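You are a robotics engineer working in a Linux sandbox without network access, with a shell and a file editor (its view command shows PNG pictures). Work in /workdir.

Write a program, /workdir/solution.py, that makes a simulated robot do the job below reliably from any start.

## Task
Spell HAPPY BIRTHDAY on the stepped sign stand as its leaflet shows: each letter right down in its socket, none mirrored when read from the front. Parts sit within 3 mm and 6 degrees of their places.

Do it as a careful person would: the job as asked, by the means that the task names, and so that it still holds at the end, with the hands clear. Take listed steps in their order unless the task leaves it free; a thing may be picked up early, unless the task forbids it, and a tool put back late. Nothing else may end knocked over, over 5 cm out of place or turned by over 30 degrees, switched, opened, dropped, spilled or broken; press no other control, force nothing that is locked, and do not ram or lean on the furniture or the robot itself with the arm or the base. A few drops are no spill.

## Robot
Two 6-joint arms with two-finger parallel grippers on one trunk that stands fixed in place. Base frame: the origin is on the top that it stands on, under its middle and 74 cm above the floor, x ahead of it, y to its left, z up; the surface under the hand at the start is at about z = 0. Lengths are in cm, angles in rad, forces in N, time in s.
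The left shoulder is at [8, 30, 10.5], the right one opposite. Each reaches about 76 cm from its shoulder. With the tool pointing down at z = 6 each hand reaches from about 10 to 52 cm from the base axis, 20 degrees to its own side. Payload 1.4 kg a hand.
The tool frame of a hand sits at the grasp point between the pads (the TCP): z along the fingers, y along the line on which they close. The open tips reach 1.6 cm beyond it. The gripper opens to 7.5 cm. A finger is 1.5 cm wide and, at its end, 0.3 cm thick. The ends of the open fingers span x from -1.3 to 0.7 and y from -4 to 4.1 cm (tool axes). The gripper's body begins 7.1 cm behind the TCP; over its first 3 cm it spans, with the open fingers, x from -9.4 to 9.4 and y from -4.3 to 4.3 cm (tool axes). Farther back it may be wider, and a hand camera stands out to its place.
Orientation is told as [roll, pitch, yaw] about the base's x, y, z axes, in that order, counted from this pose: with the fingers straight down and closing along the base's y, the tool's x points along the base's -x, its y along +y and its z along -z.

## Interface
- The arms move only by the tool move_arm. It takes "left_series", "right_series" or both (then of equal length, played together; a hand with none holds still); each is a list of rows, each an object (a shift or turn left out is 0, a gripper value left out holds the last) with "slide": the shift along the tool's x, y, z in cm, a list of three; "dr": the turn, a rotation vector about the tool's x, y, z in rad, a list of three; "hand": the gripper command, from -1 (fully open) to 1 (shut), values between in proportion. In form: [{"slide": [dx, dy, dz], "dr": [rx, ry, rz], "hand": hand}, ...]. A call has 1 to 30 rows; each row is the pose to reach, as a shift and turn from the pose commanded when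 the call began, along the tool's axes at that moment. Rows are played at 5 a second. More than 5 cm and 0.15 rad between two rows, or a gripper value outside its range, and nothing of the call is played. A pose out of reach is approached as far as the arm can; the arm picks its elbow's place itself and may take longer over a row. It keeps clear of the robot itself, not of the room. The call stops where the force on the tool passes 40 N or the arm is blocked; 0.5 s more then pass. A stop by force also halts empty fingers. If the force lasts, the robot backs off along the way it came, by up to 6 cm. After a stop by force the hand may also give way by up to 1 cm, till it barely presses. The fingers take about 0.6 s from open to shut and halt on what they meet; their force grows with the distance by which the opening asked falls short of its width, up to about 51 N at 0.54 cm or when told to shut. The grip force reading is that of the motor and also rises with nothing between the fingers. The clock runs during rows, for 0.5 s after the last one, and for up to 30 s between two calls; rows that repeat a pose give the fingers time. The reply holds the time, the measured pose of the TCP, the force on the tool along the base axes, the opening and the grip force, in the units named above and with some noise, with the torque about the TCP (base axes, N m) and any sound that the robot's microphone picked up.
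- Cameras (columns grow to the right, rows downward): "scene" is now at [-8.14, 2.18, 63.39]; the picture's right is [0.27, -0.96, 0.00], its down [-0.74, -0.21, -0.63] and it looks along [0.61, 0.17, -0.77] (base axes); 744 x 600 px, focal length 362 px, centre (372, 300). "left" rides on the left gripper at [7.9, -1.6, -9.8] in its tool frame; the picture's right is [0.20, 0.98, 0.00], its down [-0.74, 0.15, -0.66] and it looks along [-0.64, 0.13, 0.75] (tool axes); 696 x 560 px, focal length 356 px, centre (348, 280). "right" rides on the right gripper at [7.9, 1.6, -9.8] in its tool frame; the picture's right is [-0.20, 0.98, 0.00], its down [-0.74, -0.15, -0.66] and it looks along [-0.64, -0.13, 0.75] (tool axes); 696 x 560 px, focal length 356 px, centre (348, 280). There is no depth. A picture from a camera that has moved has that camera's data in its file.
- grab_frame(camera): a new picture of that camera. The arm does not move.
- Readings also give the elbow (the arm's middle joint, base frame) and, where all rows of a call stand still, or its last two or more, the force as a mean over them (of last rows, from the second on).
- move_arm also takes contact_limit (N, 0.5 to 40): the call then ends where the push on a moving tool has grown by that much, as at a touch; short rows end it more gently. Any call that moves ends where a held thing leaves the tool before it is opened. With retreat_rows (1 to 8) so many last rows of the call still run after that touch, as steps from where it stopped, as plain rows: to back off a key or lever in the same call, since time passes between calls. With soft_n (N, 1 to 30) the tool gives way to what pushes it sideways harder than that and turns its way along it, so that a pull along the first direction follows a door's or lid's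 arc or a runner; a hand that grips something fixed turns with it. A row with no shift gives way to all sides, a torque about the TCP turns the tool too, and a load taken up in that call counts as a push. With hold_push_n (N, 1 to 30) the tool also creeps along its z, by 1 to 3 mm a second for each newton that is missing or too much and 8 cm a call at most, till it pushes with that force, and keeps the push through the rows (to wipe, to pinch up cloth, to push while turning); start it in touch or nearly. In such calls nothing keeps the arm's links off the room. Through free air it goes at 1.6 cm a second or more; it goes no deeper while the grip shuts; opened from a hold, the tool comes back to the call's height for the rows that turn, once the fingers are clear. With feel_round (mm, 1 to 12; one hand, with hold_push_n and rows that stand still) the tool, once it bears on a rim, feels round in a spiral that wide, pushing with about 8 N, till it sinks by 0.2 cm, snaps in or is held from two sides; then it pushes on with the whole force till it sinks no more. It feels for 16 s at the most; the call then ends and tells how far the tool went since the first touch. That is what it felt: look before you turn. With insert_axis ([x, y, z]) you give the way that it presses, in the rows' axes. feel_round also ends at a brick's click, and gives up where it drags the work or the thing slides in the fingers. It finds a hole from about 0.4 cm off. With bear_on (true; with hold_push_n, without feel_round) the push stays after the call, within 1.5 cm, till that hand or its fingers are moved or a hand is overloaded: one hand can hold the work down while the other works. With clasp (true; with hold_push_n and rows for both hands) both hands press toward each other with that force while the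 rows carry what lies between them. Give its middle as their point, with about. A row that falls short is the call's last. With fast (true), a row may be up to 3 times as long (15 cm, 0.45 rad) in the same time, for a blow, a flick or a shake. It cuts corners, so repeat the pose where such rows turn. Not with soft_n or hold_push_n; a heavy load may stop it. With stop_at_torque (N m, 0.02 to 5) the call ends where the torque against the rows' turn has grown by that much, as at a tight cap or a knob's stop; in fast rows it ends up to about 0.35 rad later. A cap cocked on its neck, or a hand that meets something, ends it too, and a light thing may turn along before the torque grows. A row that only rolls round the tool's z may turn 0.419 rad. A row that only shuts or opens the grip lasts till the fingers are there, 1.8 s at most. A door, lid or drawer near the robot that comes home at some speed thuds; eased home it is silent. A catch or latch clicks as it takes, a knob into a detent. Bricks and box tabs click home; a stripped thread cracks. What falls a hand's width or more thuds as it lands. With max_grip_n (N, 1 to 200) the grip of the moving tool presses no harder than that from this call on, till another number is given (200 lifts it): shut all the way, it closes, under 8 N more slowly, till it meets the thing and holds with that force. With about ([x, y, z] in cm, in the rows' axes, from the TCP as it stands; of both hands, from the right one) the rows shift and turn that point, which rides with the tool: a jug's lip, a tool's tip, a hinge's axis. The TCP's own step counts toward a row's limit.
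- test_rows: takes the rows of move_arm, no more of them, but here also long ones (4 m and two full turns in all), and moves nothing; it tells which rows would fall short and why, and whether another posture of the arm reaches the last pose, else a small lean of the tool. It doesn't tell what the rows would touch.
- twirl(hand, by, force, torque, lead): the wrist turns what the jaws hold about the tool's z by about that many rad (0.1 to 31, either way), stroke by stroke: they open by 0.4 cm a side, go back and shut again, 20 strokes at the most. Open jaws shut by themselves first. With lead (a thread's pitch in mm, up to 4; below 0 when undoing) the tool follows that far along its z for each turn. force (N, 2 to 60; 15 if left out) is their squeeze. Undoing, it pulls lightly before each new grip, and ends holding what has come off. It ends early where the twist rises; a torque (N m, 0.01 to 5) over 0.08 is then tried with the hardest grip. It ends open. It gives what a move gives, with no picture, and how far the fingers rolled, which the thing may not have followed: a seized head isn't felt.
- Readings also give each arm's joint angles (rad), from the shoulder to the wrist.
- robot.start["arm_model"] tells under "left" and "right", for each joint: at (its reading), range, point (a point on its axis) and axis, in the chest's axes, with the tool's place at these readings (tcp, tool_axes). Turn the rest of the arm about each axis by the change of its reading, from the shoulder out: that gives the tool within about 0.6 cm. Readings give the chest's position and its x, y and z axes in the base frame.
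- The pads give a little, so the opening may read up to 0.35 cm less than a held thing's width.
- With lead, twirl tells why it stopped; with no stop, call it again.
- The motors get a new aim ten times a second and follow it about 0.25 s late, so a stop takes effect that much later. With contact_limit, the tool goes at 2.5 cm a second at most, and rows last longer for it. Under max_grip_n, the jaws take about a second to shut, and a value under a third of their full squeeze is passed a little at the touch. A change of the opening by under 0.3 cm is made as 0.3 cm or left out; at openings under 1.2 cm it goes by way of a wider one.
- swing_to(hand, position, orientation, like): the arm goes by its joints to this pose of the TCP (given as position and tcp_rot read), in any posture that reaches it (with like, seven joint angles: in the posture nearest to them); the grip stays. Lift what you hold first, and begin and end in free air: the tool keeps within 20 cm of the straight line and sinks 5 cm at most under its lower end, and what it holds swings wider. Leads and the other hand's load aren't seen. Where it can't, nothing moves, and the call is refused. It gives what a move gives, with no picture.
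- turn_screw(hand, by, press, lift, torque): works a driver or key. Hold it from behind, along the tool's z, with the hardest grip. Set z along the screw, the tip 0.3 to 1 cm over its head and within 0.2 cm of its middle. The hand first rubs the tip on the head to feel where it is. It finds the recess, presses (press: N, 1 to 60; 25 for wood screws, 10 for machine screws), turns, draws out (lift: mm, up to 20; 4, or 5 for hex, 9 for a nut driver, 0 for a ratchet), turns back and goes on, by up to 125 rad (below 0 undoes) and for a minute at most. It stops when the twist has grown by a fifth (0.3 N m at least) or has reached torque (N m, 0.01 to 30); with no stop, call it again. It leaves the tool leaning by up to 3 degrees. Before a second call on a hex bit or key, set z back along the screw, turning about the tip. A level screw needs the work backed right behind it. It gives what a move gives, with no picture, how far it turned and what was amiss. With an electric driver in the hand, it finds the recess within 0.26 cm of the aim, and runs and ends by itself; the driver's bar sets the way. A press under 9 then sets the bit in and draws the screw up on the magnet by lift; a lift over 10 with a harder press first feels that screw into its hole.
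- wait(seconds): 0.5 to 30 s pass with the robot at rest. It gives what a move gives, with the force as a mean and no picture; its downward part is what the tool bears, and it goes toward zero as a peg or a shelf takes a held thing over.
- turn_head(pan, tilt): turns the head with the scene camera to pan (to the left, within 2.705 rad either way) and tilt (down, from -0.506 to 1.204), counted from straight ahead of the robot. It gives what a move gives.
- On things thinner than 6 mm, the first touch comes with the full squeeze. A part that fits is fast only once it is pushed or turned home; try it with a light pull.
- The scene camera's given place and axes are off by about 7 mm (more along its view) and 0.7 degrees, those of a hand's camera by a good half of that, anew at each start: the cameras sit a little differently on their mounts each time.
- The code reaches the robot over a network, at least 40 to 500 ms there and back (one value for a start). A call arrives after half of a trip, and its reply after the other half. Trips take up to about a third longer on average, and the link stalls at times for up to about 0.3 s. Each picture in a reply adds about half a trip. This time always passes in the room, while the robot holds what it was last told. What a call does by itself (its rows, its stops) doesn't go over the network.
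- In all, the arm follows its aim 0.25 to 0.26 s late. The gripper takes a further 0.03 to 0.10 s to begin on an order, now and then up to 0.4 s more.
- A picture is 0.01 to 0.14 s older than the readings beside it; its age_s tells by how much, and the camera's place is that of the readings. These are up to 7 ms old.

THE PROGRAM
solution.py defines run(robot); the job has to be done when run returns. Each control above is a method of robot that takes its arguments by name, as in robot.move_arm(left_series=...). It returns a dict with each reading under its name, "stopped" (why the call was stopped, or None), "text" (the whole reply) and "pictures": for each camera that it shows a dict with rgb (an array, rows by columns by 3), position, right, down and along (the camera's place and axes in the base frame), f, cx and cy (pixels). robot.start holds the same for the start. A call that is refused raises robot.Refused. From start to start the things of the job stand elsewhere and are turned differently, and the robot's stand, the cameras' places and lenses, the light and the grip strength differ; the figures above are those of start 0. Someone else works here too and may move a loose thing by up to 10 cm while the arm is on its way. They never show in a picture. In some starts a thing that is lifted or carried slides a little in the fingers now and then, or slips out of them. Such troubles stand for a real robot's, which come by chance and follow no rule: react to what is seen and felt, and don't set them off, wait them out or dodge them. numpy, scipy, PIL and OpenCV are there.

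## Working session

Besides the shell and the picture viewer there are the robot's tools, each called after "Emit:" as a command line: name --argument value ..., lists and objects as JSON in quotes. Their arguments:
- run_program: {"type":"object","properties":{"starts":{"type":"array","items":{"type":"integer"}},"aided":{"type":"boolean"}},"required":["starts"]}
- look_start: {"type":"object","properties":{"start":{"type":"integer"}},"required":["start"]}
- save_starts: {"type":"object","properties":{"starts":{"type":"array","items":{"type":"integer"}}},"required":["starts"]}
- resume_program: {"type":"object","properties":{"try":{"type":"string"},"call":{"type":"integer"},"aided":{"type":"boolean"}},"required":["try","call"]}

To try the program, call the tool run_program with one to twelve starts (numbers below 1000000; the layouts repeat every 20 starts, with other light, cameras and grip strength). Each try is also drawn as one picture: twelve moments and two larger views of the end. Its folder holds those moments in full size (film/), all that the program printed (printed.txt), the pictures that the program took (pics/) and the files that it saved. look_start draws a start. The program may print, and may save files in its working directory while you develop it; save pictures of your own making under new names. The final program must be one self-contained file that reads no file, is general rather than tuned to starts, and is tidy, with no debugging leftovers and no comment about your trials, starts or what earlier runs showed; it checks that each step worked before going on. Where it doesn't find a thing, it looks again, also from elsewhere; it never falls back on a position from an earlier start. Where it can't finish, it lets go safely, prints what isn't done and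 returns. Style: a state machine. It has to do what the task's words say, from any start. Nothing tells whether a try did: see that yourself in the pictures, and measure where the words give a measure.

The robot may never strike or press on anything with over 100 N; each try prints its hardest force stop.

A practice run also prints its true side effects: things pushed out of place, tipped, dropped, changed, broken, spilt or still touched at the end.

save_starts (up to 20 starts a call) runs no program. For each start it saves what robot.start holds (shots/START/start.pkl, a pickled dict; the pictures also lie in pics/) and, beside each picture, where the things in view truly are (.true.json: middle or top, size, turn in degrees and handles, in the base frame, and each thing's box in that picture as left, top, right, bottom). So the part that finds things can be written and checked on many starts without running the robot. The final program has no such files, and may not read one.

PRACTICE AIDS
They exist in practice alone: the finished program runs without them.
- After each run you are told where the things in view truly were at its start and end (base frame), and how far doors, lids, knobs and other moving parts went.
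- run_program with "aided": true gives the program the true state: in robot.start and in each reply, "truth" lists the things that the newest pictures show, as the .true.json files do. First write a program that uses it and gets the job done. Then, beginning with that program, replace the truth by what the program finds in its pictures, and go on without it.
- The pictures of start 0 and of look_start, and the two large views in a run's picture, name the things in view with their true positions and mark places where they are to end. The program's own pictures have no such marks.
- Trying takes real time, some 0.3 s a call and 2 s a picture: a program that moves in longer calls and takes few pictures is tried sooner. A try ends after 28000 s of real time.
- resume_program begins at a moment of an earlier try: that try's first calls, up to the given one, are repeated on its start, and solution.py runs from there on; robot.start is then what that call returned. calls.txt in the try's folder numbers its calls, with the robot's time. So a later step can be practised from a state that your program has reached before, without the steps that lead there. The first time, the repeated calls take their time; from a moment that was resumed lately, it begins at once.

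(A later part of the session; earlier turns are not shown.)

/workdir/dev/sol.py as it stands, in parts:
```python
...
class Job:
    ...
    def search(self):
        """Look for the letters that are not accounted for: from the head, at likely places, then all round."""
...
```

```bash
cd /workdir; cat src/s4_kinematics.py src/s5_arm.py
```

```text
# ---------------------------------------------------------------- shape and kinematics of the arms

SIDES = {'left': 1.0, 'right': -1.0}
HIP = np.array([6.0, 30.0, 10.5])       # point on the first axis of the left arm
SHOULDER, UPPER_ARM, WRIST = 2.0, 26.4, 7.4
FOREARM, BEND = math.hypot(24.5, 6.0), math.atan2(6.0, 24.5)
HUB_TO_TCP = np.array([4.4, 0.0, 16.63])
LOWEST = np.array([-2.583, -1.536, BEND, -1.536, 0.035, -2.059])
HIGHEST = np.array([3.019, 2.059, 3.054, 1.536, 3.107, 2.059])
SAG = np.array([2.2e-4, 1.5e-4, 7e-4])  # give of shoulder, elbow and wrist per cm of the hand's lever
# Outline of a finger's inner face (tool x, z), and its thickness by z.
FINGER_FRONT = np.array([(0.5, 1.6), (0.7, 0.8), (0.9, -2.0), (1.1, -7.0)])
FINGER_BACK = np.array([(-1.1, 1.6), (-1.6, 0.8), (-3.0, -1.3), (-5.0, -3.2), (-7.0, -4.3), (-9.6, -5.2), (-9.6, -7.0)])
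FINGER_THICKNESS = ([-6.0, 1.6], [2.6, 0.3])
FULL_OPENING = 7.5
# Balls (x, y, z, radius) of which the robot keeps its hands clear: the head's pole and the bases of the arms.
POLE_BALLS = np.array([(4.3 - 0.39 * z, 0, z, 2.3) for z in np.arange(0, 46, 2.5)]
                      + [(1.5, 0, -6, 8), (-10, 0, 60, 12)])
BASE_BALLS = np.array([(x, side * (HIP[1] + y), z, radius) for side in (-1, 1) for x, y, z, radius in
                       [(4.3, 0, z, 6.6) for z in (0, 4, 8.3)]
                       + [(x, y, 2.6, 3.3) for x in (2, 6.7) for y in (-7.8, -4, 4, 7.8)]])


def chain(side, joints):
    """Tool poses, and the places of shoulder, elbow, wrist and hub, for any number of postures."""
    sign, q = SIDES[side], np.moveaxis(np.asarray(joints, float)[..., None], -2, 0)
    out = np.cos(q[0]) * X - sign * np.sin(q[0]) * Y
    aside = np.cos(q[0]) * Y + sign * np.sin(q[0]) * X
    forearm, hand = q[1] + q[2] - BEND, q[1] + q[2] + q[3]
    shoulder = HIP * [1, sign, 1] + SHOULDER * out
    elbow = shoulder + UPPER_ARM * (out * np.sin(q[1]) + Z * np.cos(q[1]))
    wrist = elbow + FOREARM * (out * np.sin(forearm) + Z * np.cos(forearm))
    ahead, under = out * np.sin(hand) + Z * np.cos(hand), out * np.cos(hand) - Z * np.sin(hand)
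    hub = wrist + WRIST * ahead
    along = ahead * np.sin(q[4]) - sign * aside * np.cos(q[4])
    across = aside * np.sin(q[4]) + sign * ahead * np.cos(q[4])
    front = under * np.cos(q[5]) - sign * across * np.sin(q[5])
    closing = across * np.cos(q[5]) + sign * under * np.sin(q[5])
    tool = np.zeros(hub.shape[:-1] + (4, 4))
    tool[..., :3, :] = np.stack([front, closing, along, hub + HUB_TO_TCP[0] * front + HUB_TO_TCP[2] * along], -1)
    tool[..., 3, 3] = 1
    return tool, np.stack([shoulder, elbow, wrist, hub, hub - 6.5 * under], -2)


def solve_joints(side, tool):
    """Joint angles that put the tool at a pose, or None if it is too far away."""
    sign, front, along = SIDES[side], tool[:3, 0], tool[:3, 2]
    hub = tool[:3, 3] - tool[:3, :3] @ HUB_TO_TCP - HIP * [1, sign, 1]
    bearing = math.atan2(hub[1], hub[0])
    out, aside = np.array([[math.cos(bearing), math.sin(bearing), 0], [-math.sin(bearing), math.cos(bearing), 0]])
    hand = math.atan2(-along[2], along @ out) + math.pi / 2
    far, up = hub @ out - SHOULDER - WRIST * math.sin(hand), hub[2] - WRIST * math.cos(hand)
    cosine = (far * far + up * up - UPPER_ARM ** 2 - FOREARM ** 2) / (2 * UPPER_ARM * FOREARM)
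    if abs(cosine) >= 1:
        return None
    elbow = math.acos(cosine)
    shoulder = math.atan2(far, up) - math.atan2(FOREARM * math.sin(elbow), UPPER_ARM + FOREARM * cosine)
    swing = math.acos(np.clip(-sign * along @ aside, -1, 1))
    under = out * math.cos(hand) - Z * math.sin(hand)
    across = aside * math.sin(swing) + sign * (out * math.sin(hand) + Z * math.cos(hand)) * math.cos(swing)
    return np.array([-sign * bearing, shoulder, elbow + BEND, hand - shoulder - elbow - BEND, swing,
                     -sign * math.atan2(front @ across, front @ under)])


def leeway(joints):
    """How far the nearest joint is from the end of its range."""
    return min((joints - LOWEST).min(), (HIGHEST - joints).min())


def sag(joints):
    """How much further the weight of the hand bends the joints than their motors tell."""
    q = np.moveaxis(joints, -1, 0)
    hand = (WRIST + 4) * np.sin(q[1] + q[2] + q[3])
    forearm = hand + FOREARM * np.sin(q[1] + q[2] - BEND)
    result = np.zeros(np.shape(joints))
    result[..., 1:4] = SAG * np.stack([forearm + UPPER_ARM * np.sin(q[1]), forearm, hand], -1)
    return result


def finger_bodies(tool, opening):
    """The fingers, slightly enlarged, as they stand in the way of the hand's camera."""
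    bodies = []
    for sign in (-1, 1):
        corners = [(x, sign * (opening / 2 + y), z) for x, z, thickness in
                   ((0.5, 1.7, 0.45), (-1.2, 1.7, 0.45), (0.5, -1.0, 0.9), (0.5, -7, 2.9), (-7, -5, 2.9))
                   for y in (0, thickness)]
        bodies.append(Body(Shape([Convex(corners)]), tool))
    return bodies + [Body(Shape([box([-9.4, -4.9, -11], [1.6, 4.9, -6.3])]), tool)]


@functools.lru_cache
def hand_balls(side, opening):
    """Balls (x, y, z, radius in the tool frame) that fill the fingers, the gripper and its camera."""
    balls = []
    for z in (1.6, 1.2, 0.8, 0.3, -0.2, -0.8, -1.4, -2.1, -3.0, -4.0, -5.2):
        front, back = (np.interp(-z, -edge[:, 1], edge[:, 0]) for edge in (FINGER_FRONT, FINGER_BACK))
        radius = np.interp(z, *FINGER_THICKNESS) / 2
        for sign in (-1, 1):
            balls += [(x, sign * opening / 2, z, 0) for x in (front, back)]
            balls += [(x, sign * (opening / 2 + radius), z, radius)
                      for x in np.linspace(back + radius, front - radius, 3)]
    balls += [(x, y, -8.2, 1.7) for x in (-8.2, -5.6, -3.0, -0.4) for y in (-2.9, 0, 2.9)]
    balls += [(-4.4, 0, z, 3.3) for z in (-11, -14, -17)]
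    balls += [(8.7, -1.8 * SIDES[side], -10.7, 2.1), (5.5, -SIDES[side], -12, 1.8), (2, 0, -12, 1.8)]
    return np.array(balls)


def link_balls(points):
    """Centres and radii of balls along the upper arm, the forearm and the wrist."""
    marks = ((0, 1, (0, 0.2, 0.4, 0.6, 0.8, 1), 4.5), (1, 2, (0.2, 0.4, 0.6, 0.8, 1), 4.5),
             (2, 3, (0.5, 1), 3.8), (3, 4, (1,), 3.8))
    centres = [points[..., a, :] + part * (points[..., b, :] - points[..., a, :])
               for a, b, parts, _ in marks for part in parts]
    return np.stack(centres, -2), np.array([radius for _, _, parts, radius in marks for _ in parts])


def self_clearance(hand, radii, points, base):
    """Free space between an arm and the fixed parts of the robot, and between its hand and its upper arm."""
    def apart(centres, sizes, balls):
        distances = cdist(centres.reshape(-1, 3), balls[:, :3]) - balls[:, 3]
        return (distances.min(1).reshape(len(centres), -1) - sizes).min(1)

    offsets, upper_arm = hand - points[:, :1], points[:, 1:2] - points[:, :1]
    along = np.clip(dot(offsets, upper_arm) / UPPER_ARM ** 2, 0, 1)
    folded = (np.linalg.norm(offsets - along[..., None] * upper_arm, axis=2) - radii).min(1) - 4.5
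    fixed = np.vstack([POLE_BALLS, place_balls(base, BASE_BALLS)])
    return np.min([folded, apart(hand, radii, fixed), apart(*link_balls(points), POLE_BALLS)], axis=0)


def link_bodies(tool, points):
    """Rough hulls of an arm's links and gripper, as they stand in the way of the other cameras."""
    cube = np.array(list(itertools.product((-4.5, 4.5), repeat=3)))
    joints = [points[0] * [1, 1, 0], *points[:4]]
    hulls = [np.vstack([start + cube, end + cube]) for start, end in zip(joints, joints[1:])]
    hulls.append(place(tool, box([-10, -5, -20], [10.5, 5, -5]).corners))
    return [Body(Shape([Convex(hull)]), np.eye(4)) for hull in hulls]


# ---------------------------------------------------------------- moving an arm

ROW_SHIFT, ROW_TURN = 4.2, 0.135        # longest step between two rows of a call
FINGERTIP = np.array([0.45, 3.9, 1.6])  # outermost point of an open finger, as its camera sees it
# Heights of the poses on the way up from a letter or a seat, and how far the hand may lean outward there.
RISES = ((0, 0.04), (1.3, 0.06), (2.5, 0.14), (3.8, 0.24), (5.0, 0.34), (6.5, 0.44))
# Usual size of an arm's errors: joint offsets, twist of the camera's mount, shift and tilt of the base.
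ERROR_SPREAD = np.concatenate([np.repeat([0.008, 0.04, 0.3, 0.006], 3), [1.0, 0.6, 0.2, 0.015, 0.015]])


class Halted(Exception):
    """A move could not be made, or did not run to its end."""


class Arm:
    """One arm. Postures are joint angles as the motors read them; poses are calibrated ones."""

    def __init__(self, robot, side):
        self.robot, self.side = robot, side
        sign = SIDES[side]
        self.lens = from_axes([[0.202 * sign, 0.979, 0.002 * sign], [-0.738, 0.153 * sign, -0.657],
                               [-0.643, 0.133 * sign, 0.754]], [7.88, -1.57 * sign, -9.8])
        self.set_errors(np.zeros(len(ERROR_SPREAD)))
        self.grey = table_colour([robot.start['pictures'][side]])
        self.read(robot.start)
        self.command, self.in_step = self.posture, False
        self.trim = np.zeros(6)         # what is added to a command to make up for friction and load

    def set_errors(self, errors):
        self.errors, self.offsets = errors, errors[:6]
        self.mount = self.lens @ from_twist(errors[6:12])
        hip = shift(HIP * [1, SIDES[self.side], 0])
        self.base = hip @ from_twist(np.append(errors[12:], 0)) @ inverse(hip)

    def read(self, reply):
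        tool = shift(reply[self.side + '_position'])
        tool[:3, :3] = Rotation.from_euler('xyz', reply[self.side + '_tcp_rot']).as_matrix() @ DOWN[:3, :3]
        self.posture = self.posture_of(tool, reply)
        self.opening = reply[self.side + '_gripper_width']

    def posture_of(self, tool, reply=None):
        posture = solve_joints(self.side, tool)
        if posture is None:
            return np.delete(reply[self.side + '_joint angles'], 2) if reply else self.posture
        return posture

    def frames(self, postures):
        tools, points = chain(self.side, postures + self.offsets + sag(postures))
        return self.base @ tools, place(self.base, points)

    def tool(self, posture=None):
        return self.frames(self.posture if posture is None else posture)[0]

    def camera(self, posture=None):
        return self.tool(posture) @ self.mount

    def aim(self, tool, room=0.03):
        """The posture that brings the tool to a pose with that much room in every joint, or None."""
        joints = solve_joints(self.side, inverse(self.base) @ tool)
        if joints is None:
            return None
        posture = joints - self.offsets - sag(joints - self.offsets)
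        return posture if min(leeway(joints), leeway(posture)) > room else None

    def ease(self, tool, most, about=1.6):
        """The pose, leant outward about a point on the tool's z by as little as the wrist needs; or None."""
        pivot = shift(place(tool, about * Z))
        axis = unit(np.cross(tool[:3, 3] - HIP * [1, SIDES[self.side], 1], Z))
        for angle in np.linspace(0, most, 5):
            leant = pivot @ turn(angle * axis) @ inverse(pivot) @ tool
            if self.aim(leant, 0.04) is not None:
                return leant
        return None

    def way_up(self, tool):
        """Poses from this one straight up, as far as the arm gets."""
        eased = (self.ease(shift(rise * Z) @ tool, lean) for rise, lean in RISES)
        return list(itertools.takewhile(lambda pose: pose is not None, eased))

    def bodies(self):
        tool, points = self.frames(self.posture)
        return finger_bodies(tool, self.opening) + link_bodies(tool, points)

    def shoot(self):
        """A picture from the hand's camera, and the posture in which it was taken."""
        picture = self.robot.grab_frame(camera=self.side)['pictures'][self.side]
        read = from_axes([picture['right'], picture['down'], picture['along']], picture['position'])
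        self.posture = self.posture_of(read @ inverse(self.lens))
        return picture, self.posture

    def outlook(self, posture):
        """The pose of the hand's camera, and the parts of the arm that are in its way."""
        tool, points = self.frames(posture)
        return tool @ self.mount, finger_bodies(tool, self.opening) + link_bodies(tool, points)[:2]

    def look(self):
        picture, posture = self.shoot()
        return View(picture, self.grey, *self.outlook(posture))

    def play(self, commands, opening=None, **options):
        """One call through the commanded postures."""
        start, rows = chain(self.side, self.command)[0], []
        for tool in chain(self.side, commands)[0]:
            twist = twist_between(start, tool)
            rows.append({'slide': twist[:3].tolist(), 'dr': twist[3:].tolist()})
            if opening is not None:
                rows[-1]['hand'] = float(np.clip(1 - opening / 3.77, -1, 1)) if opening < FULL_OPENING else -1.0
        try:
            reply = self.robot.move_arm(**{self.side + '_series': rows}, **options)
        except self.robot.Refused as refusal:
            raise Halted(str(refusal)) from None
        self.read(reply)
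        self.command = np.array(commands[-1])
        trouble = reply['stopped'] or next((key for key in reply if 'out of reach' in key), None)
        if trouble:
            self.command, self.trim, self.in_step = self.posture, np.zeros(6), False
            raise Halted(trouble)

    def get_in_step(self):
        """Give an absolute command, so that the shifts of later rows start from a known pose."""
        tool = chain(self.side, self.posture)[0]
        angles = Rotation.from_matrix((tool @ DOWN)[:3, :3]).as_euler('xyz')
        try:
            reply = self.robot.swing_to(hand=self.side, position=tool[:3, 3].tolist(), orientation=angles.tolist(),
                                        like=np.insert(self.posture, 2, 0).tolist())
        except self.robot.Refused:
            return
        self.command, self.trim, self.in_step = self.posture, np.zeros(6), True
        self.read(reply)

    def sweep(self, posture, opening=None):
        """Move all joints evenly to a posture, easing in and out."""
        self.trim = np.zeros(6)
        tools = chain(self.side, np.linspace(self.command, posture, 13))[0]
        steps = np.array([gap(*pair) for pair in zip(tools, tools[1:])]) / [ROW_SHIFT, ROW_TURN]
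        length = 12 * steps.max()
        calls = int(length / 18) + 1
        eased = (1 - np.cos(np.linspace(0, math.pi, int(1.57 * length / calls) + 3)[1:])) / 2
        for end in np.linspace(self.command, posture, calls + 1)[1:]:
            self.play(self.command + eased[:, None] * (end - self.command), opening)

    def trimmed(self, posture):
        return np.clip(posture + self.trim, LOWEST + 0.002, HIGHEST - 0.002)

    def path(self, tools, step):
        """Commands along straight lines from the commanded pose through the given ones."""
        commands, start = [], self.tool(self.command - self.trim)
        for tool in tools:
            twist, (length, angle) = twist_between(start, tool), gap(start, tool)
            count = int(max(length / step, angle / min(0.2 * step, 0.1))) + 1
            commands += [self.aim(start @ from_twist(twist * (i + 1) / count), 0.004) for i in range(count)]
            start = tool
        if any(command is None for command in commands):
            raise Halted('the way is out of reach')
        return [self.trimmed(command) for command in commands]

    def glide(self, *tools, step=1.0, **options):
        """Move the tool along straight lines, by about that many cm a row."""
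        commands = self.path(tools, step)
        commands.append(commands[-1] if commands else self.command)
        for first in range(0, len(commands), 30):
            self.play(commands[first:first + 30], **options)

    def settle(self, tool, within=0.08, rounds=4, step=1.0):
        """Glide to a pose in free air, and correct the command until the joints are there."""
        self.glide(tool, step=step)
        wanted = self.command - self.trim
        for _ in range(rounds):
            length, angle = gap(self.tool(), tool)
            if length < within and angle < 0.1 * within:
                break
            self.trim = np.clip(self.trim + wanted - self.posture, -0.03, 0.03)
            self.play([self.trimmed(wanted)] * 2)

    def come_down(self, high, low, within=0.06, rounds=4):
        """Reach the lower pose slowly from the higher one, so that friction acts as it will further down."""
        for count in range(rounds):
            if count:
                self.trim = np.clip(self.command - self.posture, -0.03, 0.03)
            self.glide(high, step=0.7)
            self.glide(low, step=0.15)
            if is_near(self.tool(), low, within, 0.2 * within) or self.tool()[2, 3] > high[2, 3]:
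                break

    def rock(self, tool, about):
        """Keep the command at a pose while it wobbles round a point on the tool's z."""
        commands = []
        for row in range(26):
            angle, size = row * math.pi / 3, np.clip(min(row + 1, 23 - row) / 4, 0, 1)
            sway = size * np.array([math.cos(angle), math.sin(angle), 0])
            wobble = shift(0.3 * sway + about * Z) @ turn(0.05 * (np.cross(sway, Z) + size * math.sin(1.5 * angle) * Z))
            posture = self.aim(tool @ wobble @ shift(-about * Z), 0.004)
            commands.append(self.command if posture is None else self.trimmed(posture))
        self.play(commands)

    def relax(self):
        """Stop pressing on what the hand has run up against."""
        self.play([self.trimmed(self.posture)] * 2)

    def rise(self):
        """Go straight up into free air."""
        tool = self.tool()
        way = [self.ease(shift(rise * Z) @ tool, lean + 0.04) for rise, lean in RISES[1:]]
        self.glide(*(pose for pose in way if pose is not None), step=1.3)

    def feel_down(self, depth):
        """Go down by that much, or until the hand meets something."""
        tool = self.tool()
        way = [self.ease(shift(-drop * Z) @ tool, 0.5) for drop in np.linspace(0, depth, 8)]
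        with contextlib.suppress(Halted):
            self.glide(*(pose for pose in way if pose is not None), step=0.5, contact_limit=10)

    def set_opening(self, opening, rows=3):
        self.play([self.command] * rows, opening)


@dataclass
class Sighting:
    """The stand as a hand's camera saw it."""
    arm: Arm
    posture: np.ndarray
    view: View
    fit: Fit


def find_fingertips(views):
    """Pixels of the two open fingertips: the top of what is dark in all pictures alike."""
    dark = np.median([view.value for view in views], axis=0) < DARK
    _, parts = cv2.connectedComponents(dark.astype(np.uint8))
    rows, columns = np.nonzero(parts == np.bincount(parts[dark], minlength=1).argmax())
    tips = []
    for half in (columns < views[0].centre[0], columns > views[0].centre[0]):
        if not half.any():
            return None
        top = rows[half].min()
        tips.append([columns[half & (rows <= top + 2)].mean(), top - 0.5])
    return np.array(tips)


def calibrate(sightings, stand):
    """Fit the errors of the arms and the pose of the stand to the sightings.

    Returns that pose and the sightings that agree with it; the others are left out, worst first.
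    """
    if len(sightings) < 4:
        return stand, []
    arms = list(dict.fromkeys(sighting.arm for sighting in sightings))
    noise = np.diag(np.repeat([0.06, 0.0025], 3) ** 2)
    weights = [np.linalg.inv(np.linalg.cholesky(noise + np.linalg.inv(each.fit.information + 1e-3 * np.eye(6))))
               for each in sightings]
    seen = [inverse(each.view.pose) @ each.fit.pose for each in sightings]
    views = {arm: [each.view for each in sightings if each.arm is arm] for arm in arms}
    tips = {arm: find_fingertips(views[arm]) for arm in arms if len(views[arm]) >= 3}

    def misfits(values):
        for arm, errors in zip(arms, np.split(values[3:], len(arms))):
            arm.set_errors(errors)
        parts = []
        for each, weight, relative in zip(sightings, weights, seen):
            pivot, sighted = shift(inverse(relative)[:3, 3]), each.arm.camera(each.posture) @ relative
            parts.append(weight @ twist_between(on_table(*values[:3]) @ pivot, sighted @ pivot))
        for arm, pixels in tips.items():
            if pixels is not None:
                local = place(inverse(arm.mount), FINGERTIP * [[1, -1, 1], [1, 1, 1]])
                view = views[arm][0]
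                parts.append((view.centre + view.focal * local[:, :2] / local[:, 2:] - pixels).ravel() / 0.8)
        return np.concatenate(parts + [arm.errors / ERROR_SPREAD for arm in arms])

    start = np.concatenate([[*stand[:2, 3], heading(stand)]] + [arm.errors for arm in arms])
    scale = np.concatenate([[0.5, 0.5, 0.02]] + [ERROR_SPREAD] * len(arms))
    values = least_squares(misfits, start, loss='soft_l1', f_scale=2.0, x_scale=scale, ftol=1e-4).x
    misfit = np.sqrt((misfits(values)[:6 * len(sightings)].reshape(-1, 6) ** 2).mean(1))
    if misfit.max() > 3:
        return calibrate([each for index, each in enumerate(sightings) if index != misfit.argmax()], stand)
    return on_table(*values[:3]), sightings
```

```bash
cd /workdir; cat src/s7_planning.py; cat dev/build.py
```

```text
# ---------------------------------------------------------------- planning

# The strips beside the work and behind it, from the stand's first place, are left to whatever else is kept there.
OUTSKIRTS = Shape([box([43, 9, 0], [90, 40, 28]), box([-90, 9, 0], [-46, 40, 28])])
LETTER_HEIGHT = HIGH + STROKE
LETTER_BALLS = np.array([(x, y, z, 0) for x in (-1.6, 0, 1.6) for y in (-1, 0, 1) for z in (0, 1)]
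                        + [(x, 0, z, 0.7) for x in (-0.8, 0.8) for z in (1.7, 3, 4.4)])
HAND_MARKS = np.array([(0, 0, -2), (-7, 0, -8), (7, 0, -10), (-4, 0, -12)])     # a hand, roughly, in the tool frame
SIGHT_LINE = turn(0.4 * X)      # from a hand's camera to the middle of the picture above the fingers
SLANTS = (0.3, 0.6, 0.9)        # of that line from the vertical, when a hand looks at something
PARKED = np.array([-1.0, -0.35, 0.95, 1.35, math.pi / 2, 0.0])
ROBOT_CIRCLES = [(HIP[0], HIP[1], 16), (HIP[0], -HIP[1], 16), (0, 0, 15)]       # no letter is left inside these
FAR_AWAY = shift(300 * X)       # for things that have not been found yet
DETOUR = 2.0                    # cost of setting a letter down and taking it anew


@dataclass(eq=False)
class Grip:
    """A way of holding a letter."""
    hold: np.ndarray        # pose of the tool in the letter's frame
    width: float            # of the letter between the pads
    cost: float
    skew: np.ndarray = field(default_factory=lambda: np.eye(4))     # how the closing fingers turn the letter

    @property
    def wide(self):
        """Opening with which the fingers come down round the letter, and let it go."""
        return round(self.width + 1.5 + 2.5 * gap(np.eye(4), self.skew)[1], 1)

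    def matches(self, opening):
        return 0.6 * self.width < opening < self.width + 0.4


def make_grips(by_faces, heights, leans, pad, cost, back=0.0):
    """Grips on the faces of the glyph or on the ends of the foot, from either side.

    The point pad (tool x, z) lies at those heights on the letter's axis, or by back short of it.
    The leans, in degrees, lower the camera's side.
    """
    grips, width = [], 2 * (HALF_THICK if by_faces else FOOT[0])
    for height, half, lean in itertools.product(heights, (0, math.pi), np.radians(leans)):
        hold = (turn((half + (0 if by_faces else math.pi / 2)) * Z) @ shift([-back * math.sin(lean), 0, height])
                @ turn(-lean * Y) @ DOWN @ shift([-pad[0], 0, -pad[1]]))
        if not by_faces and abs(lean) < 0.7:
            tips = place(hold, np.array([(x, 0, z) for x, z in (FINGER_FRONT[0], FINGER_BACK[0])]))
            hold = shift((0.25 - tips[:, 2].min()) * Z) @ hold
        grips.append(Grip(hold, width, cost + 0.3 * (height > 3.5) + min(2.5 * (lean - 0.2) ** 2, 1)))
    return grips


FACE_GRIPS = make_grips(True, (3.4, 3.9), (-20, -10, 0, 10, 20, 28, 36), (-0.3, 0), 0)
FOOT_GRIPS = make_grips(False, (0.6,), (-28, -14, 0, 14, 26, 36), (0, 1.2), 1)
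# For letters that have fallen over, or stand where the hand can only get at them aslant.
ODD_GRIPS = (make_grips(True, (2.6, 3.9), (-90, -70, -58, -48, -40, -30, 44, 52, 60, 70, 90), (-0.3, 0.7), 1)
             + make_grips(False, (0.8,), (-140, -110, -95, -80, -66, -58, -51, 51, 58, 66, 80, 95, 110, 140),
                          (-0.3, 1.2), 1, 0.35)
             + [replace(grip, cost=grip.cost + 1.5, skew=turn_about(3.9 * Z, skew))
                for grip in make_grips(True, (3.9,), (-36, -18, 0, 18, 36, 50), (-0.3, 0), 0)
                for skew in itertools.product((-0.25, 0, 0.25), [0], (-0.35, 0, 0.35)) if any(skew)])
# Tilts about an edge of the foot from which a letter that is let go drops back upright.
TILTS = [np.eye(4)] + [turn_about(way * edge, way * tilt) for way in (-1, 1)
                       for edge, tilt in ((-FOOT[1] * Y, 0.26 * X), (FOOT[0] * X, 0.2 * Y), (FOOT[0] * X, 0.4 * Y))]


@dataclass
class Station:
    """Poses of the tool from a letter, or its place, up to the gate in free air."""
    way: list
    cost: float

    @property
    def gate(self):
        return self.way[-1]


@dataclass
class Errand:
    """One letter taken by one arm to a seat, or to a spot on the table if seat is None."""
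    letter: Letter
    arm: Arm
    grip: Grip
    target: np.ndarray      # pose of the letter in the stand's frame
    seat: int
    cost: float
    tilt: np.ndarray = field(default_factory=lambda: np.eye(4))     # with which it is let go


def cheapest(errands):
    return min((errand for errand in errands if errand), key=lambda errand: errand.cost, default=None)


def spread_out(postures, count):
    """So many of the postures: a middling one, and then those that differ most."""
    chosen = []
    while len(chosen) < min(count, len(postures)):
        apart = cdist(postures, chosen).min(1) if chosen else -cdist(postures, [np.median(postures, axis=0)])
        chosen.append(postures[apart.argmax()])
    return chosen


class Room:
    """What is known to stand on the table, and where the arms can go among it."""

    def __init__(self, arms):
        self.arms = arms
        self.working = []       # the arms that are calibrated
        self.stand = Body(STAND, FAR_AWAY)
        self.leaflet = Body(LEAFLET, FAR_AWAY)
        self.home = FAR_AWAY    # where the stand was first found
        self.wary = False       # whether to keep clear of letters that may be on the stand unseen
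        self.slack = 0.0        # by how much the hands may come closer to things, where there is no other way
        self.loose = []         # letters that are not in their sockets and not in a hand
        self.seated = {}        # the others, by the number of their seat
        self.failures = Counter()   # by arm and grip, since the last success
        self.random = np.random.default_rng(0)

    def set_stand(self, pose):
        pose = on_table(*pose[:2, 3], heading(pose))
        for letter in self.seated.values():
            letter.pose = pose @ inverse(self.stand.pose) @ letter.pose
        self.stand.pose = pose

    def seat(self, number):
        return self.stand.pose @ SEATS[number][1]

    def bodies(self, but=None):
        return [body for body in (self.stand, self.leaflet, *self.seated.values(), *self.loose) if body is not but]

    def missing(self):
        kinds = [kind for number, (kind, _) in enumerate(SEATS) if number not in self.seated]
        for letter in self.loose:
            if letter.kind in kinds:
                kinds.remove(letter.kind)
        return kinds

    def clearance(self, arm, postures, opening, hold=None, but=None, floor=0.0):
        """Free space round the arm, and round a letter held in that way, for each posture."""
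        tools, points = arm.frames(np.reshape(postures, (-1, 6)))
        balls = hand_balls(arm.side, round(opening, 1))
        if hold is not None:
            balls = np.vstack([balls, place_balls(inverse(hold), LETTER_BALLS)])
        links, link_radii = link_balls(points)
        hand = np.einsum('nij,kj->nki', tools[:, :3, :3], balls[:, :3]) + tools[:, None, :3, 3]
        centres, radii = np.concatenate([hand, links], 1), np.concatenate([balls[:, 3], link_radii])
        free = centres[..., 2] - radii
        free[:, :len(balls)] -= floor
        obstacles = [(Body(OUTSKIRTS, self.home), 0)]
        if self.wary:
            obstacles.append((Body(STAND, shift((LETTER_HEIGHT - 2) * Z) @ self.stand.pose), 0))
        obstacles += [(body, 1.2 if body is self.leaflet else 0.007 * getattr(body, 'range', 0))
                      for body in self.bodies(but)]
        for body, doubt in obstacles:
            near = np.linalg.norm(centres - body.middle, axis=2) - radii < body.shape.radius + 6
            if near.any():
                free[near] = np.minimum(free[near], body.distance(centres[near]) - radii[near.nonzero()[1]] - doubt)
        own = self_clearance(hand, balls[:, 3], points, arm.base)
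        least = np.minimum(free.min(1) - (0 if arm in self.working else 2), np.maximum(0.4 * own, own - 1.0))
        for other in self.arms:
            if other is not arm:
                tool, joints = other.frames(other.posture if floor else PARKED)
                theirs = np.vstack([link_balls(joints)[0], place(tool, HAND_MARKS)])
                apart = cdist(centres.reshape(-1, 3), theirs) - np.minimum(5.5 + 0.5 * np.arange(len(theirs)), 8)
                least = np.minimum(least, (apart.min(1).reshape(free.shape) - radii).min(1))
        return least

    def station(self, arm, pose, grip, but=None, least=0.08):
        """The way between free air and a letter at that pose, held by that grip; None if there is none."""
        way = arm.way_up(pose @ grip.hold)
        if len(way) < 4:
            return None
        postures = np.array([arm.aim(tool) for tool in way])
        if abs(np.diff(postures, axis=0)).max() > 0.5:
            return None
        tight = min(self.clearance(arm, postures[:-1], width, but=but).min() for width in (grip.width, grip.wide))
        least = min(least, 0.08 - self.slack) if least < 0.1 else least
        if tight < least or self.clearance(arm, postures[-1], grip.wide, grip.hold, but)[0] < least + 0.4:
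            return None
        faults = (2 * (0.7 - tight), 3 * (0.25 - leeway(postures[0])), 5 * (BEND + 0.6 - postures[1, 2]),
                  gap(way[0], way[-1])[1], 10 * gap(pose @ grip.hold, way[1])[1], len(RISES) - len(way),
                  self.failures[arm, grip])
        return Station(way, np.maximum(faults, 0).sum())

    def pickups(self, letter, grips, but):
        """Each arm and grip by which a letter can be taken where it is, cheapest first."""
        stations = [(arm, grip, self.station(arm, letter.pose @ grip.skew, grip, but))
                    for arm, grip in itertools.product(self.working, grips)]
        return sorted(((arm, grip, grip.cost + station.cost) for arm, grip, station in stations if station),
                      key=lambda each: each[2])

    def deliveries(self, letter, number):
        """Each way of putting a letter into a seat, wherever it comes from."""
        errands, seat = [], SEATS[number][1]
        has_neighbour = number - 1 in self.seated and SEATS[number - 1][1][2, 3] == seat[2, 3]
        for arm, grip, target in itertools.product(self.working, FACE_GRIPS, likenesses(letter.kind, seat)):
            station = self.station(arm, self.stand.pose @ target, grip, letter)
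            if station:
                hidden = has_neighbour and (target @ grip.hold)[0, 0] < 0
                errands.append(Errand(letter, arm, grip, target, number, grip.cost + 1.5 * station.cost + 0.4 * hidden))
        return sorted(errands, key=lambda errand: errand.cost)

    def spots(self, letter, count=600):
        """Poses on free parts of the table, in the stand's frame, at which a letter could be left."""
        taken = np.array([(*other.middle[:2], 7) for other in self.loose if other is not letter] + ROBOT_CIRCLES)
        for x, y, yaw in self.random.uniform([-34, -25, 0], [34, 4, 2 * math.pi], (count, 3)):
            pose = self.home @ on_table(x, y, yaw)
            spot = inverse(self.stand.pose) @ pose
            is_free = (np.linalg.norm(taken[:, :2] - pose[:2, 3], axis=1) > taken[:, 2]).all()
            if is_free and (spot[1, 3] < -11 or abs(spot[0, 3]) > 23):
                yield spot

    def relay(self, letter, pickups, lying=False, onward=None, least=0.08):
        """An errand to a spot on the table; onward tells the cost of going on from a pose, or None if it can't."""
        rests, tilts = (RESTS[letter.kind][1:5], TILTS[:1]) if lying else (RESTS[letter.kind][:1], TILTS)
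        ways = []
        for (arm, grip, cost), rest, tilt in itertools.product(pickups, rests, tilts):
            balls = hand_balls(arm.side, grip.wide)
            above = (place(rest @ tilt @ grip.hold, balls[:, :3])[:, 2] - balls[:, 3]).min()
            if above > min(least, 0.08):
                ways.append((cost + 4 * gap(TILTS[0], tilt)[1] + 2 * max(0.7 - above, 0), arm, grip, rest, tilt))
        ways.sort(key=lambda way: way[0])
        errands = []
        for spot in self.spots(letter):
            for cost, arm, grip, rest, tilt in ways[:12]:
                station = self.station(arm, self.stand.pose @ spot @ rest @ tilt, grip, letter, least)
                if station:
                    further = onward(self.stand.pose @ spot @ rest) if onward else 0.0
                    if further is not None:
                        total = DETOUR + cost + station.cost + further
                        errands.append(Errand(letter, arm, grip, spot @ rest, None, total, tilt))
                    break
            if len(errands) == 8:
                break
        return cheapest(errands)

    def plan(self, letter, number):
        """The first errand on a letter's way to its seat, or None."""
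        def cost_to_seat(pose):
            stations = ((errand, self.station(errand.arm, pose, errand.grip, letter, least=0.6))
                        for errand in deliveries[:16])
            return next((errand.cost + station.cost for errand, station in stations if station), None)

        def cost_to_raise(pose):
            steep = [grip for grip in ODD_GRIPS if 0.5 < -grip.hold[2, 2] < 0.7 and grip.wide < grip.width + 1.6]
            return next((cost for _, _, cost in self.pickups(replace(letter, pose=pose), steep, letter)), None)

        deliveries = self.deliveries(letter, number)
        if not deliveries:
            return None
        pickups = self.pickups(letter, FACE_GRIPS + FOOT_GRIPS, letter)
        direct = cheapest(replace(errand, cost=errand.cost + cost - grip.cost) for errand in deliveries
                          for arm, grip, cost in pickups if errand.arm is arm and errand.grip is grip)
        if direct and direct.cost < deliveries[0].cost + DETOUR:
            return direct
        if not pickups or pickups[0][2] > 2:
            pickups += self.pickups(letter, ODD_GRIPS, letter)
        best = cheapest([direct, self.relay(letter, pickups, onward=cost_to_seat)])
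        if best is None and letter.upright:
            best = self.relay(letter, pickups)
        return best or self.relay(letter, pickups, lying=True, onward=cost_to_raise)

    def make_room(self, point, reach=14, but=None):
        """An errand that takes the nearest letter that can be taken away from a point, or None."""
        near = [(np.linalg.norm(letter.middle - point), letter) for letter in self.loose if letter is not but]
        for distance, letter in sorted(near, key=lambda pair: pair[0]):
            if distance < reach:
                pickups = self.pickups(letter, FACE_GRIPS + FOOT_GRIPS + ODD_GRIPS, letter)
                errand = self.relay(letter, pickups, not letter.upright,
                                    lambda pose: 0.0 if np.linalg.norm(pose[:3, 3] - point) > 16 else None)
                if errand:
                    return errand
        return None

    def route(self, arm, goal, opening, hold=None):
        """Postures to sweep through, on a way to the goal that keeps clear of everything and above the letters."""
        start = arm.command
        ends = arm.frames(np.array([start, goal]))[0][:, :3, 3]
        room = self.clearance(arm, [start, goal], opening, hold, floor=LETTER_HEIGHT)

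        def is_free(way, wanted):
            for first, second in zip(way, way[1:]):
                postures = np.linspace(first, second, int(abs(second - first).max() / 0.035) + 3)
                away = np.linalg.norm(arm.frames(postures)[0][:, None, :3, 3] - ends, axis=2)
                needed = np.minimum(wanted, (room - 0.1 + 0.15 * np.maximum(away - 1, 0)).min(1))
                if (self.clearance(arm, postures, opening, hold, floor=LETTER_HEIGHT) < needed).any():
                    return False
            return True

        lifts = [np.array([0, -back, fold, 0, 0, 0]) for back, fold in ((0.12, 0), (0.25, 0), (0.4, 0.15), (0.7, 0.3))]
        detours = [[]] + [[(start + goal) / 2 + 1.3 * lift] for lift in lifts[:2]]
        detours += [[start + first, goal + second] for first, second in itertools.product(lifts, repeat=2)]
        for _ in range(120):
            parts = np.sort(self.random.random(2))
            detours.append([start + part * (goal - start) + self.random.normal([0, -0.35, 0, 0, 0, 0], 0.3)
                            for part in parts])
        for wanted in (2.0, 1.0):
            for detour in detours:
                detour = [np.clip(via, LOWEST + 0.1, HIGHEST - 0.1) for via in detour]
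                if is_free([start, *detour, goal], wanted):
                    return [*detour, goal]
        raise Halted('no free way')

    def viewpoints(self, arm, target, distances, slants=SLANTS):
        """Postures, with ample free space round the arm, in which its camera looks at the target."""
        postures, back = [], inverse(arm.mount @ SIGHT_LINE)
        for bearing, slant, roll in itertools.product(np.arange(12) * math.pi / 6, slants, np.arange(8) * math.pi / 4):
            sight = shift(target) @ turn(bearing * Z) @ turn((math.pi - slant) * X) @ turn(roll * Z)
            postures += [arm.aim(sight @ shift(-distance * Z) @ back, 0.12) for distance in distances]
        postures = np.array([posture for posture in postures if posture is not None]).reshape(-1, 6)
        if len(postures):
            postures = postures[arm.frames(postures)[0][:, 2, 3] > 9]
        return postures[self.clearance(arm, postures, FULL_OPENING) > 3] if len(postures) else postures
import glob,sys,re
src=''.join(open(f).read() for f in sorted(glob.glob('/workdir/src/s[0-9]*.py')))
debug=src+'\n\nimport traceback\ndef note(*words):\n    pass\n'
open('/workdir/dev/sol.py','w').write(debug)
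if sys.argv[1:]==['final']:
    open('/workdir/solution.py','w').write(re.sub(r'(?m)^ *note\(.*\)\n','',src))
elif len(sys.argv)>1:
    open('/workdir/solution.py','w').write(debug+''.join(open('/workdir/dev/'+f).read() for f in sys.argv[1:]))
```

```bash
cd /workdir; awk '/errand 6 I/,/errand 7 R/' runs/043_start1093/notes.txt | cut -c1-200
```

```text
[373] errand 6 I left 16 6 1.3 0.961
[374]   confirm 383 329 266
[374]   head 383 0.859 0.008
[377]   stand 49 0.469 0.157
[378]   confirm 400 344 270
[378]   head 400 0.86 0.008
[385]   hold 30 37 78 [ 0.097  0.038 -0.006 -0.012 -0.004 -0.001] 
[387]   confirm 400 342 269
[387]   head 400 0.855 0.008
[390]   confirm 390 334 269
[390]   head 390 0.856 0.009
[391]   hold 46 46 79 [ 0.006  0.008 -0.01  -0.001 -0.003 -0.   ] 
[391]   stand 115 0.983 0.09
[392]   confirm 389 334 271
[392]   head 389 0.859 0.01
[396]   hold 42 66 86 [-0.16  -0.002 -0.167  0.     0.028 -0.001] MOVED
[396]   stand 94 0.947 0.063
[397]   confirm 373 285 255
[397]   head 373 0.764 0.008
[407]   push (0, 0) [-0.275  0.127] [-0.801 -0.197] 0.543
[409]   hold 66 66 86 [-0.006 -0.002  0.008 -0.     0.001 -0.001] 
[409]   stand 104 0.875 0.062
[410]   confirm 372 283 251
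[410]   head 372 0.761 0.01
[420]   push (-0.2, 0) [-0.475  0.127] [-0.887 -0.216] 0.588
[422]   hold 63 63 86 [-0.001 -0.001  0.002  0.001 -0.001 -0.001] 
[422]   stand 95 0.958 0.038
[423]   confirm 372 282 254
[423]   head 372 0.758 0.008
[433]   push (0.2, 0) [-0.075  0.127] [-0.502 -0.264] 0.562
[435]   hold 64 64 87 [-0.008  0.     0.004  0.001  0.001 -0.001] 
[435]   stand 100 0.94 0.036
[436]   confirm 373 285 254
[436]   head 373 0.764 0.008
[444]   push (0, 0.2) [-0.275  0.327] [-0.81  -0.119] 0.554
[446]   hold 65 65 86 [0.    0.003 0.009 0.001 0.    0.   ] 
[446]   stand 104 0.923 0.047
[447]   confirm 372 281 249
[447]   head 372 0.755 0.01
[455]   push (0, -0.2) [-0.275 -0.073] [-0.737 -0.195] 0.58
[457]   hold 65 65 87 [-0.008 -0.004  0.005  0.     0.001 -0.002] 
[457]   stand 101 0.891 0.039
[458]   confirm 372 285 253
[458]   head 372 0.766 0.006
[468]   push (-0.3, 0.2) [-0.575  0.327] [-1.09  -0.169] 0.607
[470]   hold 65 65 86 [ 0.001  0.003  0.006  0.    -0.     0.   ] 
[470]   stand 99 0.98 0.054
[471]   confirm 372 284 250
[471]   head 372 0.763 0.009
[480]   push (0.3, -0.2) [ 0.025 -0.073] [ 0.091 -0.068] -0.085
[484]   stand 88 0.955 0.104
[485]   confirm 354 302 228
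[485]   head 354 0.853 0.009
[485]   seat 6 I [0.88, 0.87, 0.88] [ 0.065 -0.013  0.087 -0.001 -0.014 -0.005]
[485] errand 7 R left 17 7 1.353 0.305
```

```bash
cd /workdir; python - <<'E'
import glob,re,collections
c=collections.Counter(); worst=[]
for f in sorted(glob.glob('runs/0[34]*/notes.txt')):
    if not re.search(r'runs/0(30|31|33|42|43)',f): continue
    n=0; last=''
    for l in open(f):
        if 'errand' in l:
            if n: c[n]+=1
            if n>=4: worst.append((f[5:-10],last.strip(),n))
            n=0; last=l
        elif 'push' in l: n+=1
    if n: c[n]+=1
print(sorted(c.items()))
for w in worst: print(w)
E
```

```text
[(1, 464), (2, 11), (3, 6), (4, 1), (6, 1), (7, 1), (17, 1)]
('030_start317', '[156] errand 3 P left 5 3 2.163 0.339', 17)
('033_start406', '[161] errand 3 P left 5 3 2.105 0.472', 6)
('033_start409', '[266] errand 5 B left 10 5 0.147 0.607', 4)
('043_start1093', '[373] errand 6 I left 16 6 1.3 0.961', 7)
```

```bash
cd /workdir; cp -r src src_043; cd dev; python build.py final; python lint.py | grep -v "undefined top"; grep -n "note\|traceback\|open(\|pickle\|print(" ../solution.py; awk 'length>120' ../solution.py | wc -l; wc -l ../solution.py; cd ..; python -c "import solution; print(solution.run)"; rm -rf __pycache__; md5sum solution.py; ls runs/043_start1093
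```

```text
unused globals ['run']
2163:            print('Not done. Not in their sockets:', ', '.join(empty))
2165:            print('HAPPY BIRTHDAY stands on the sign' + (', but could not be read over.' if self.given_up else '.'))
2167:            print('Last trouble:', self.trouble)
0
2172 ../solution.py
<function run at 0x7fb5c9cbe340>
c038007b029e99ebfb08cdea6d48dbc1  solution.py
calls.txt
film
film.png
log.pkl
notes.txt
pics
printed.txt
solution.py
```

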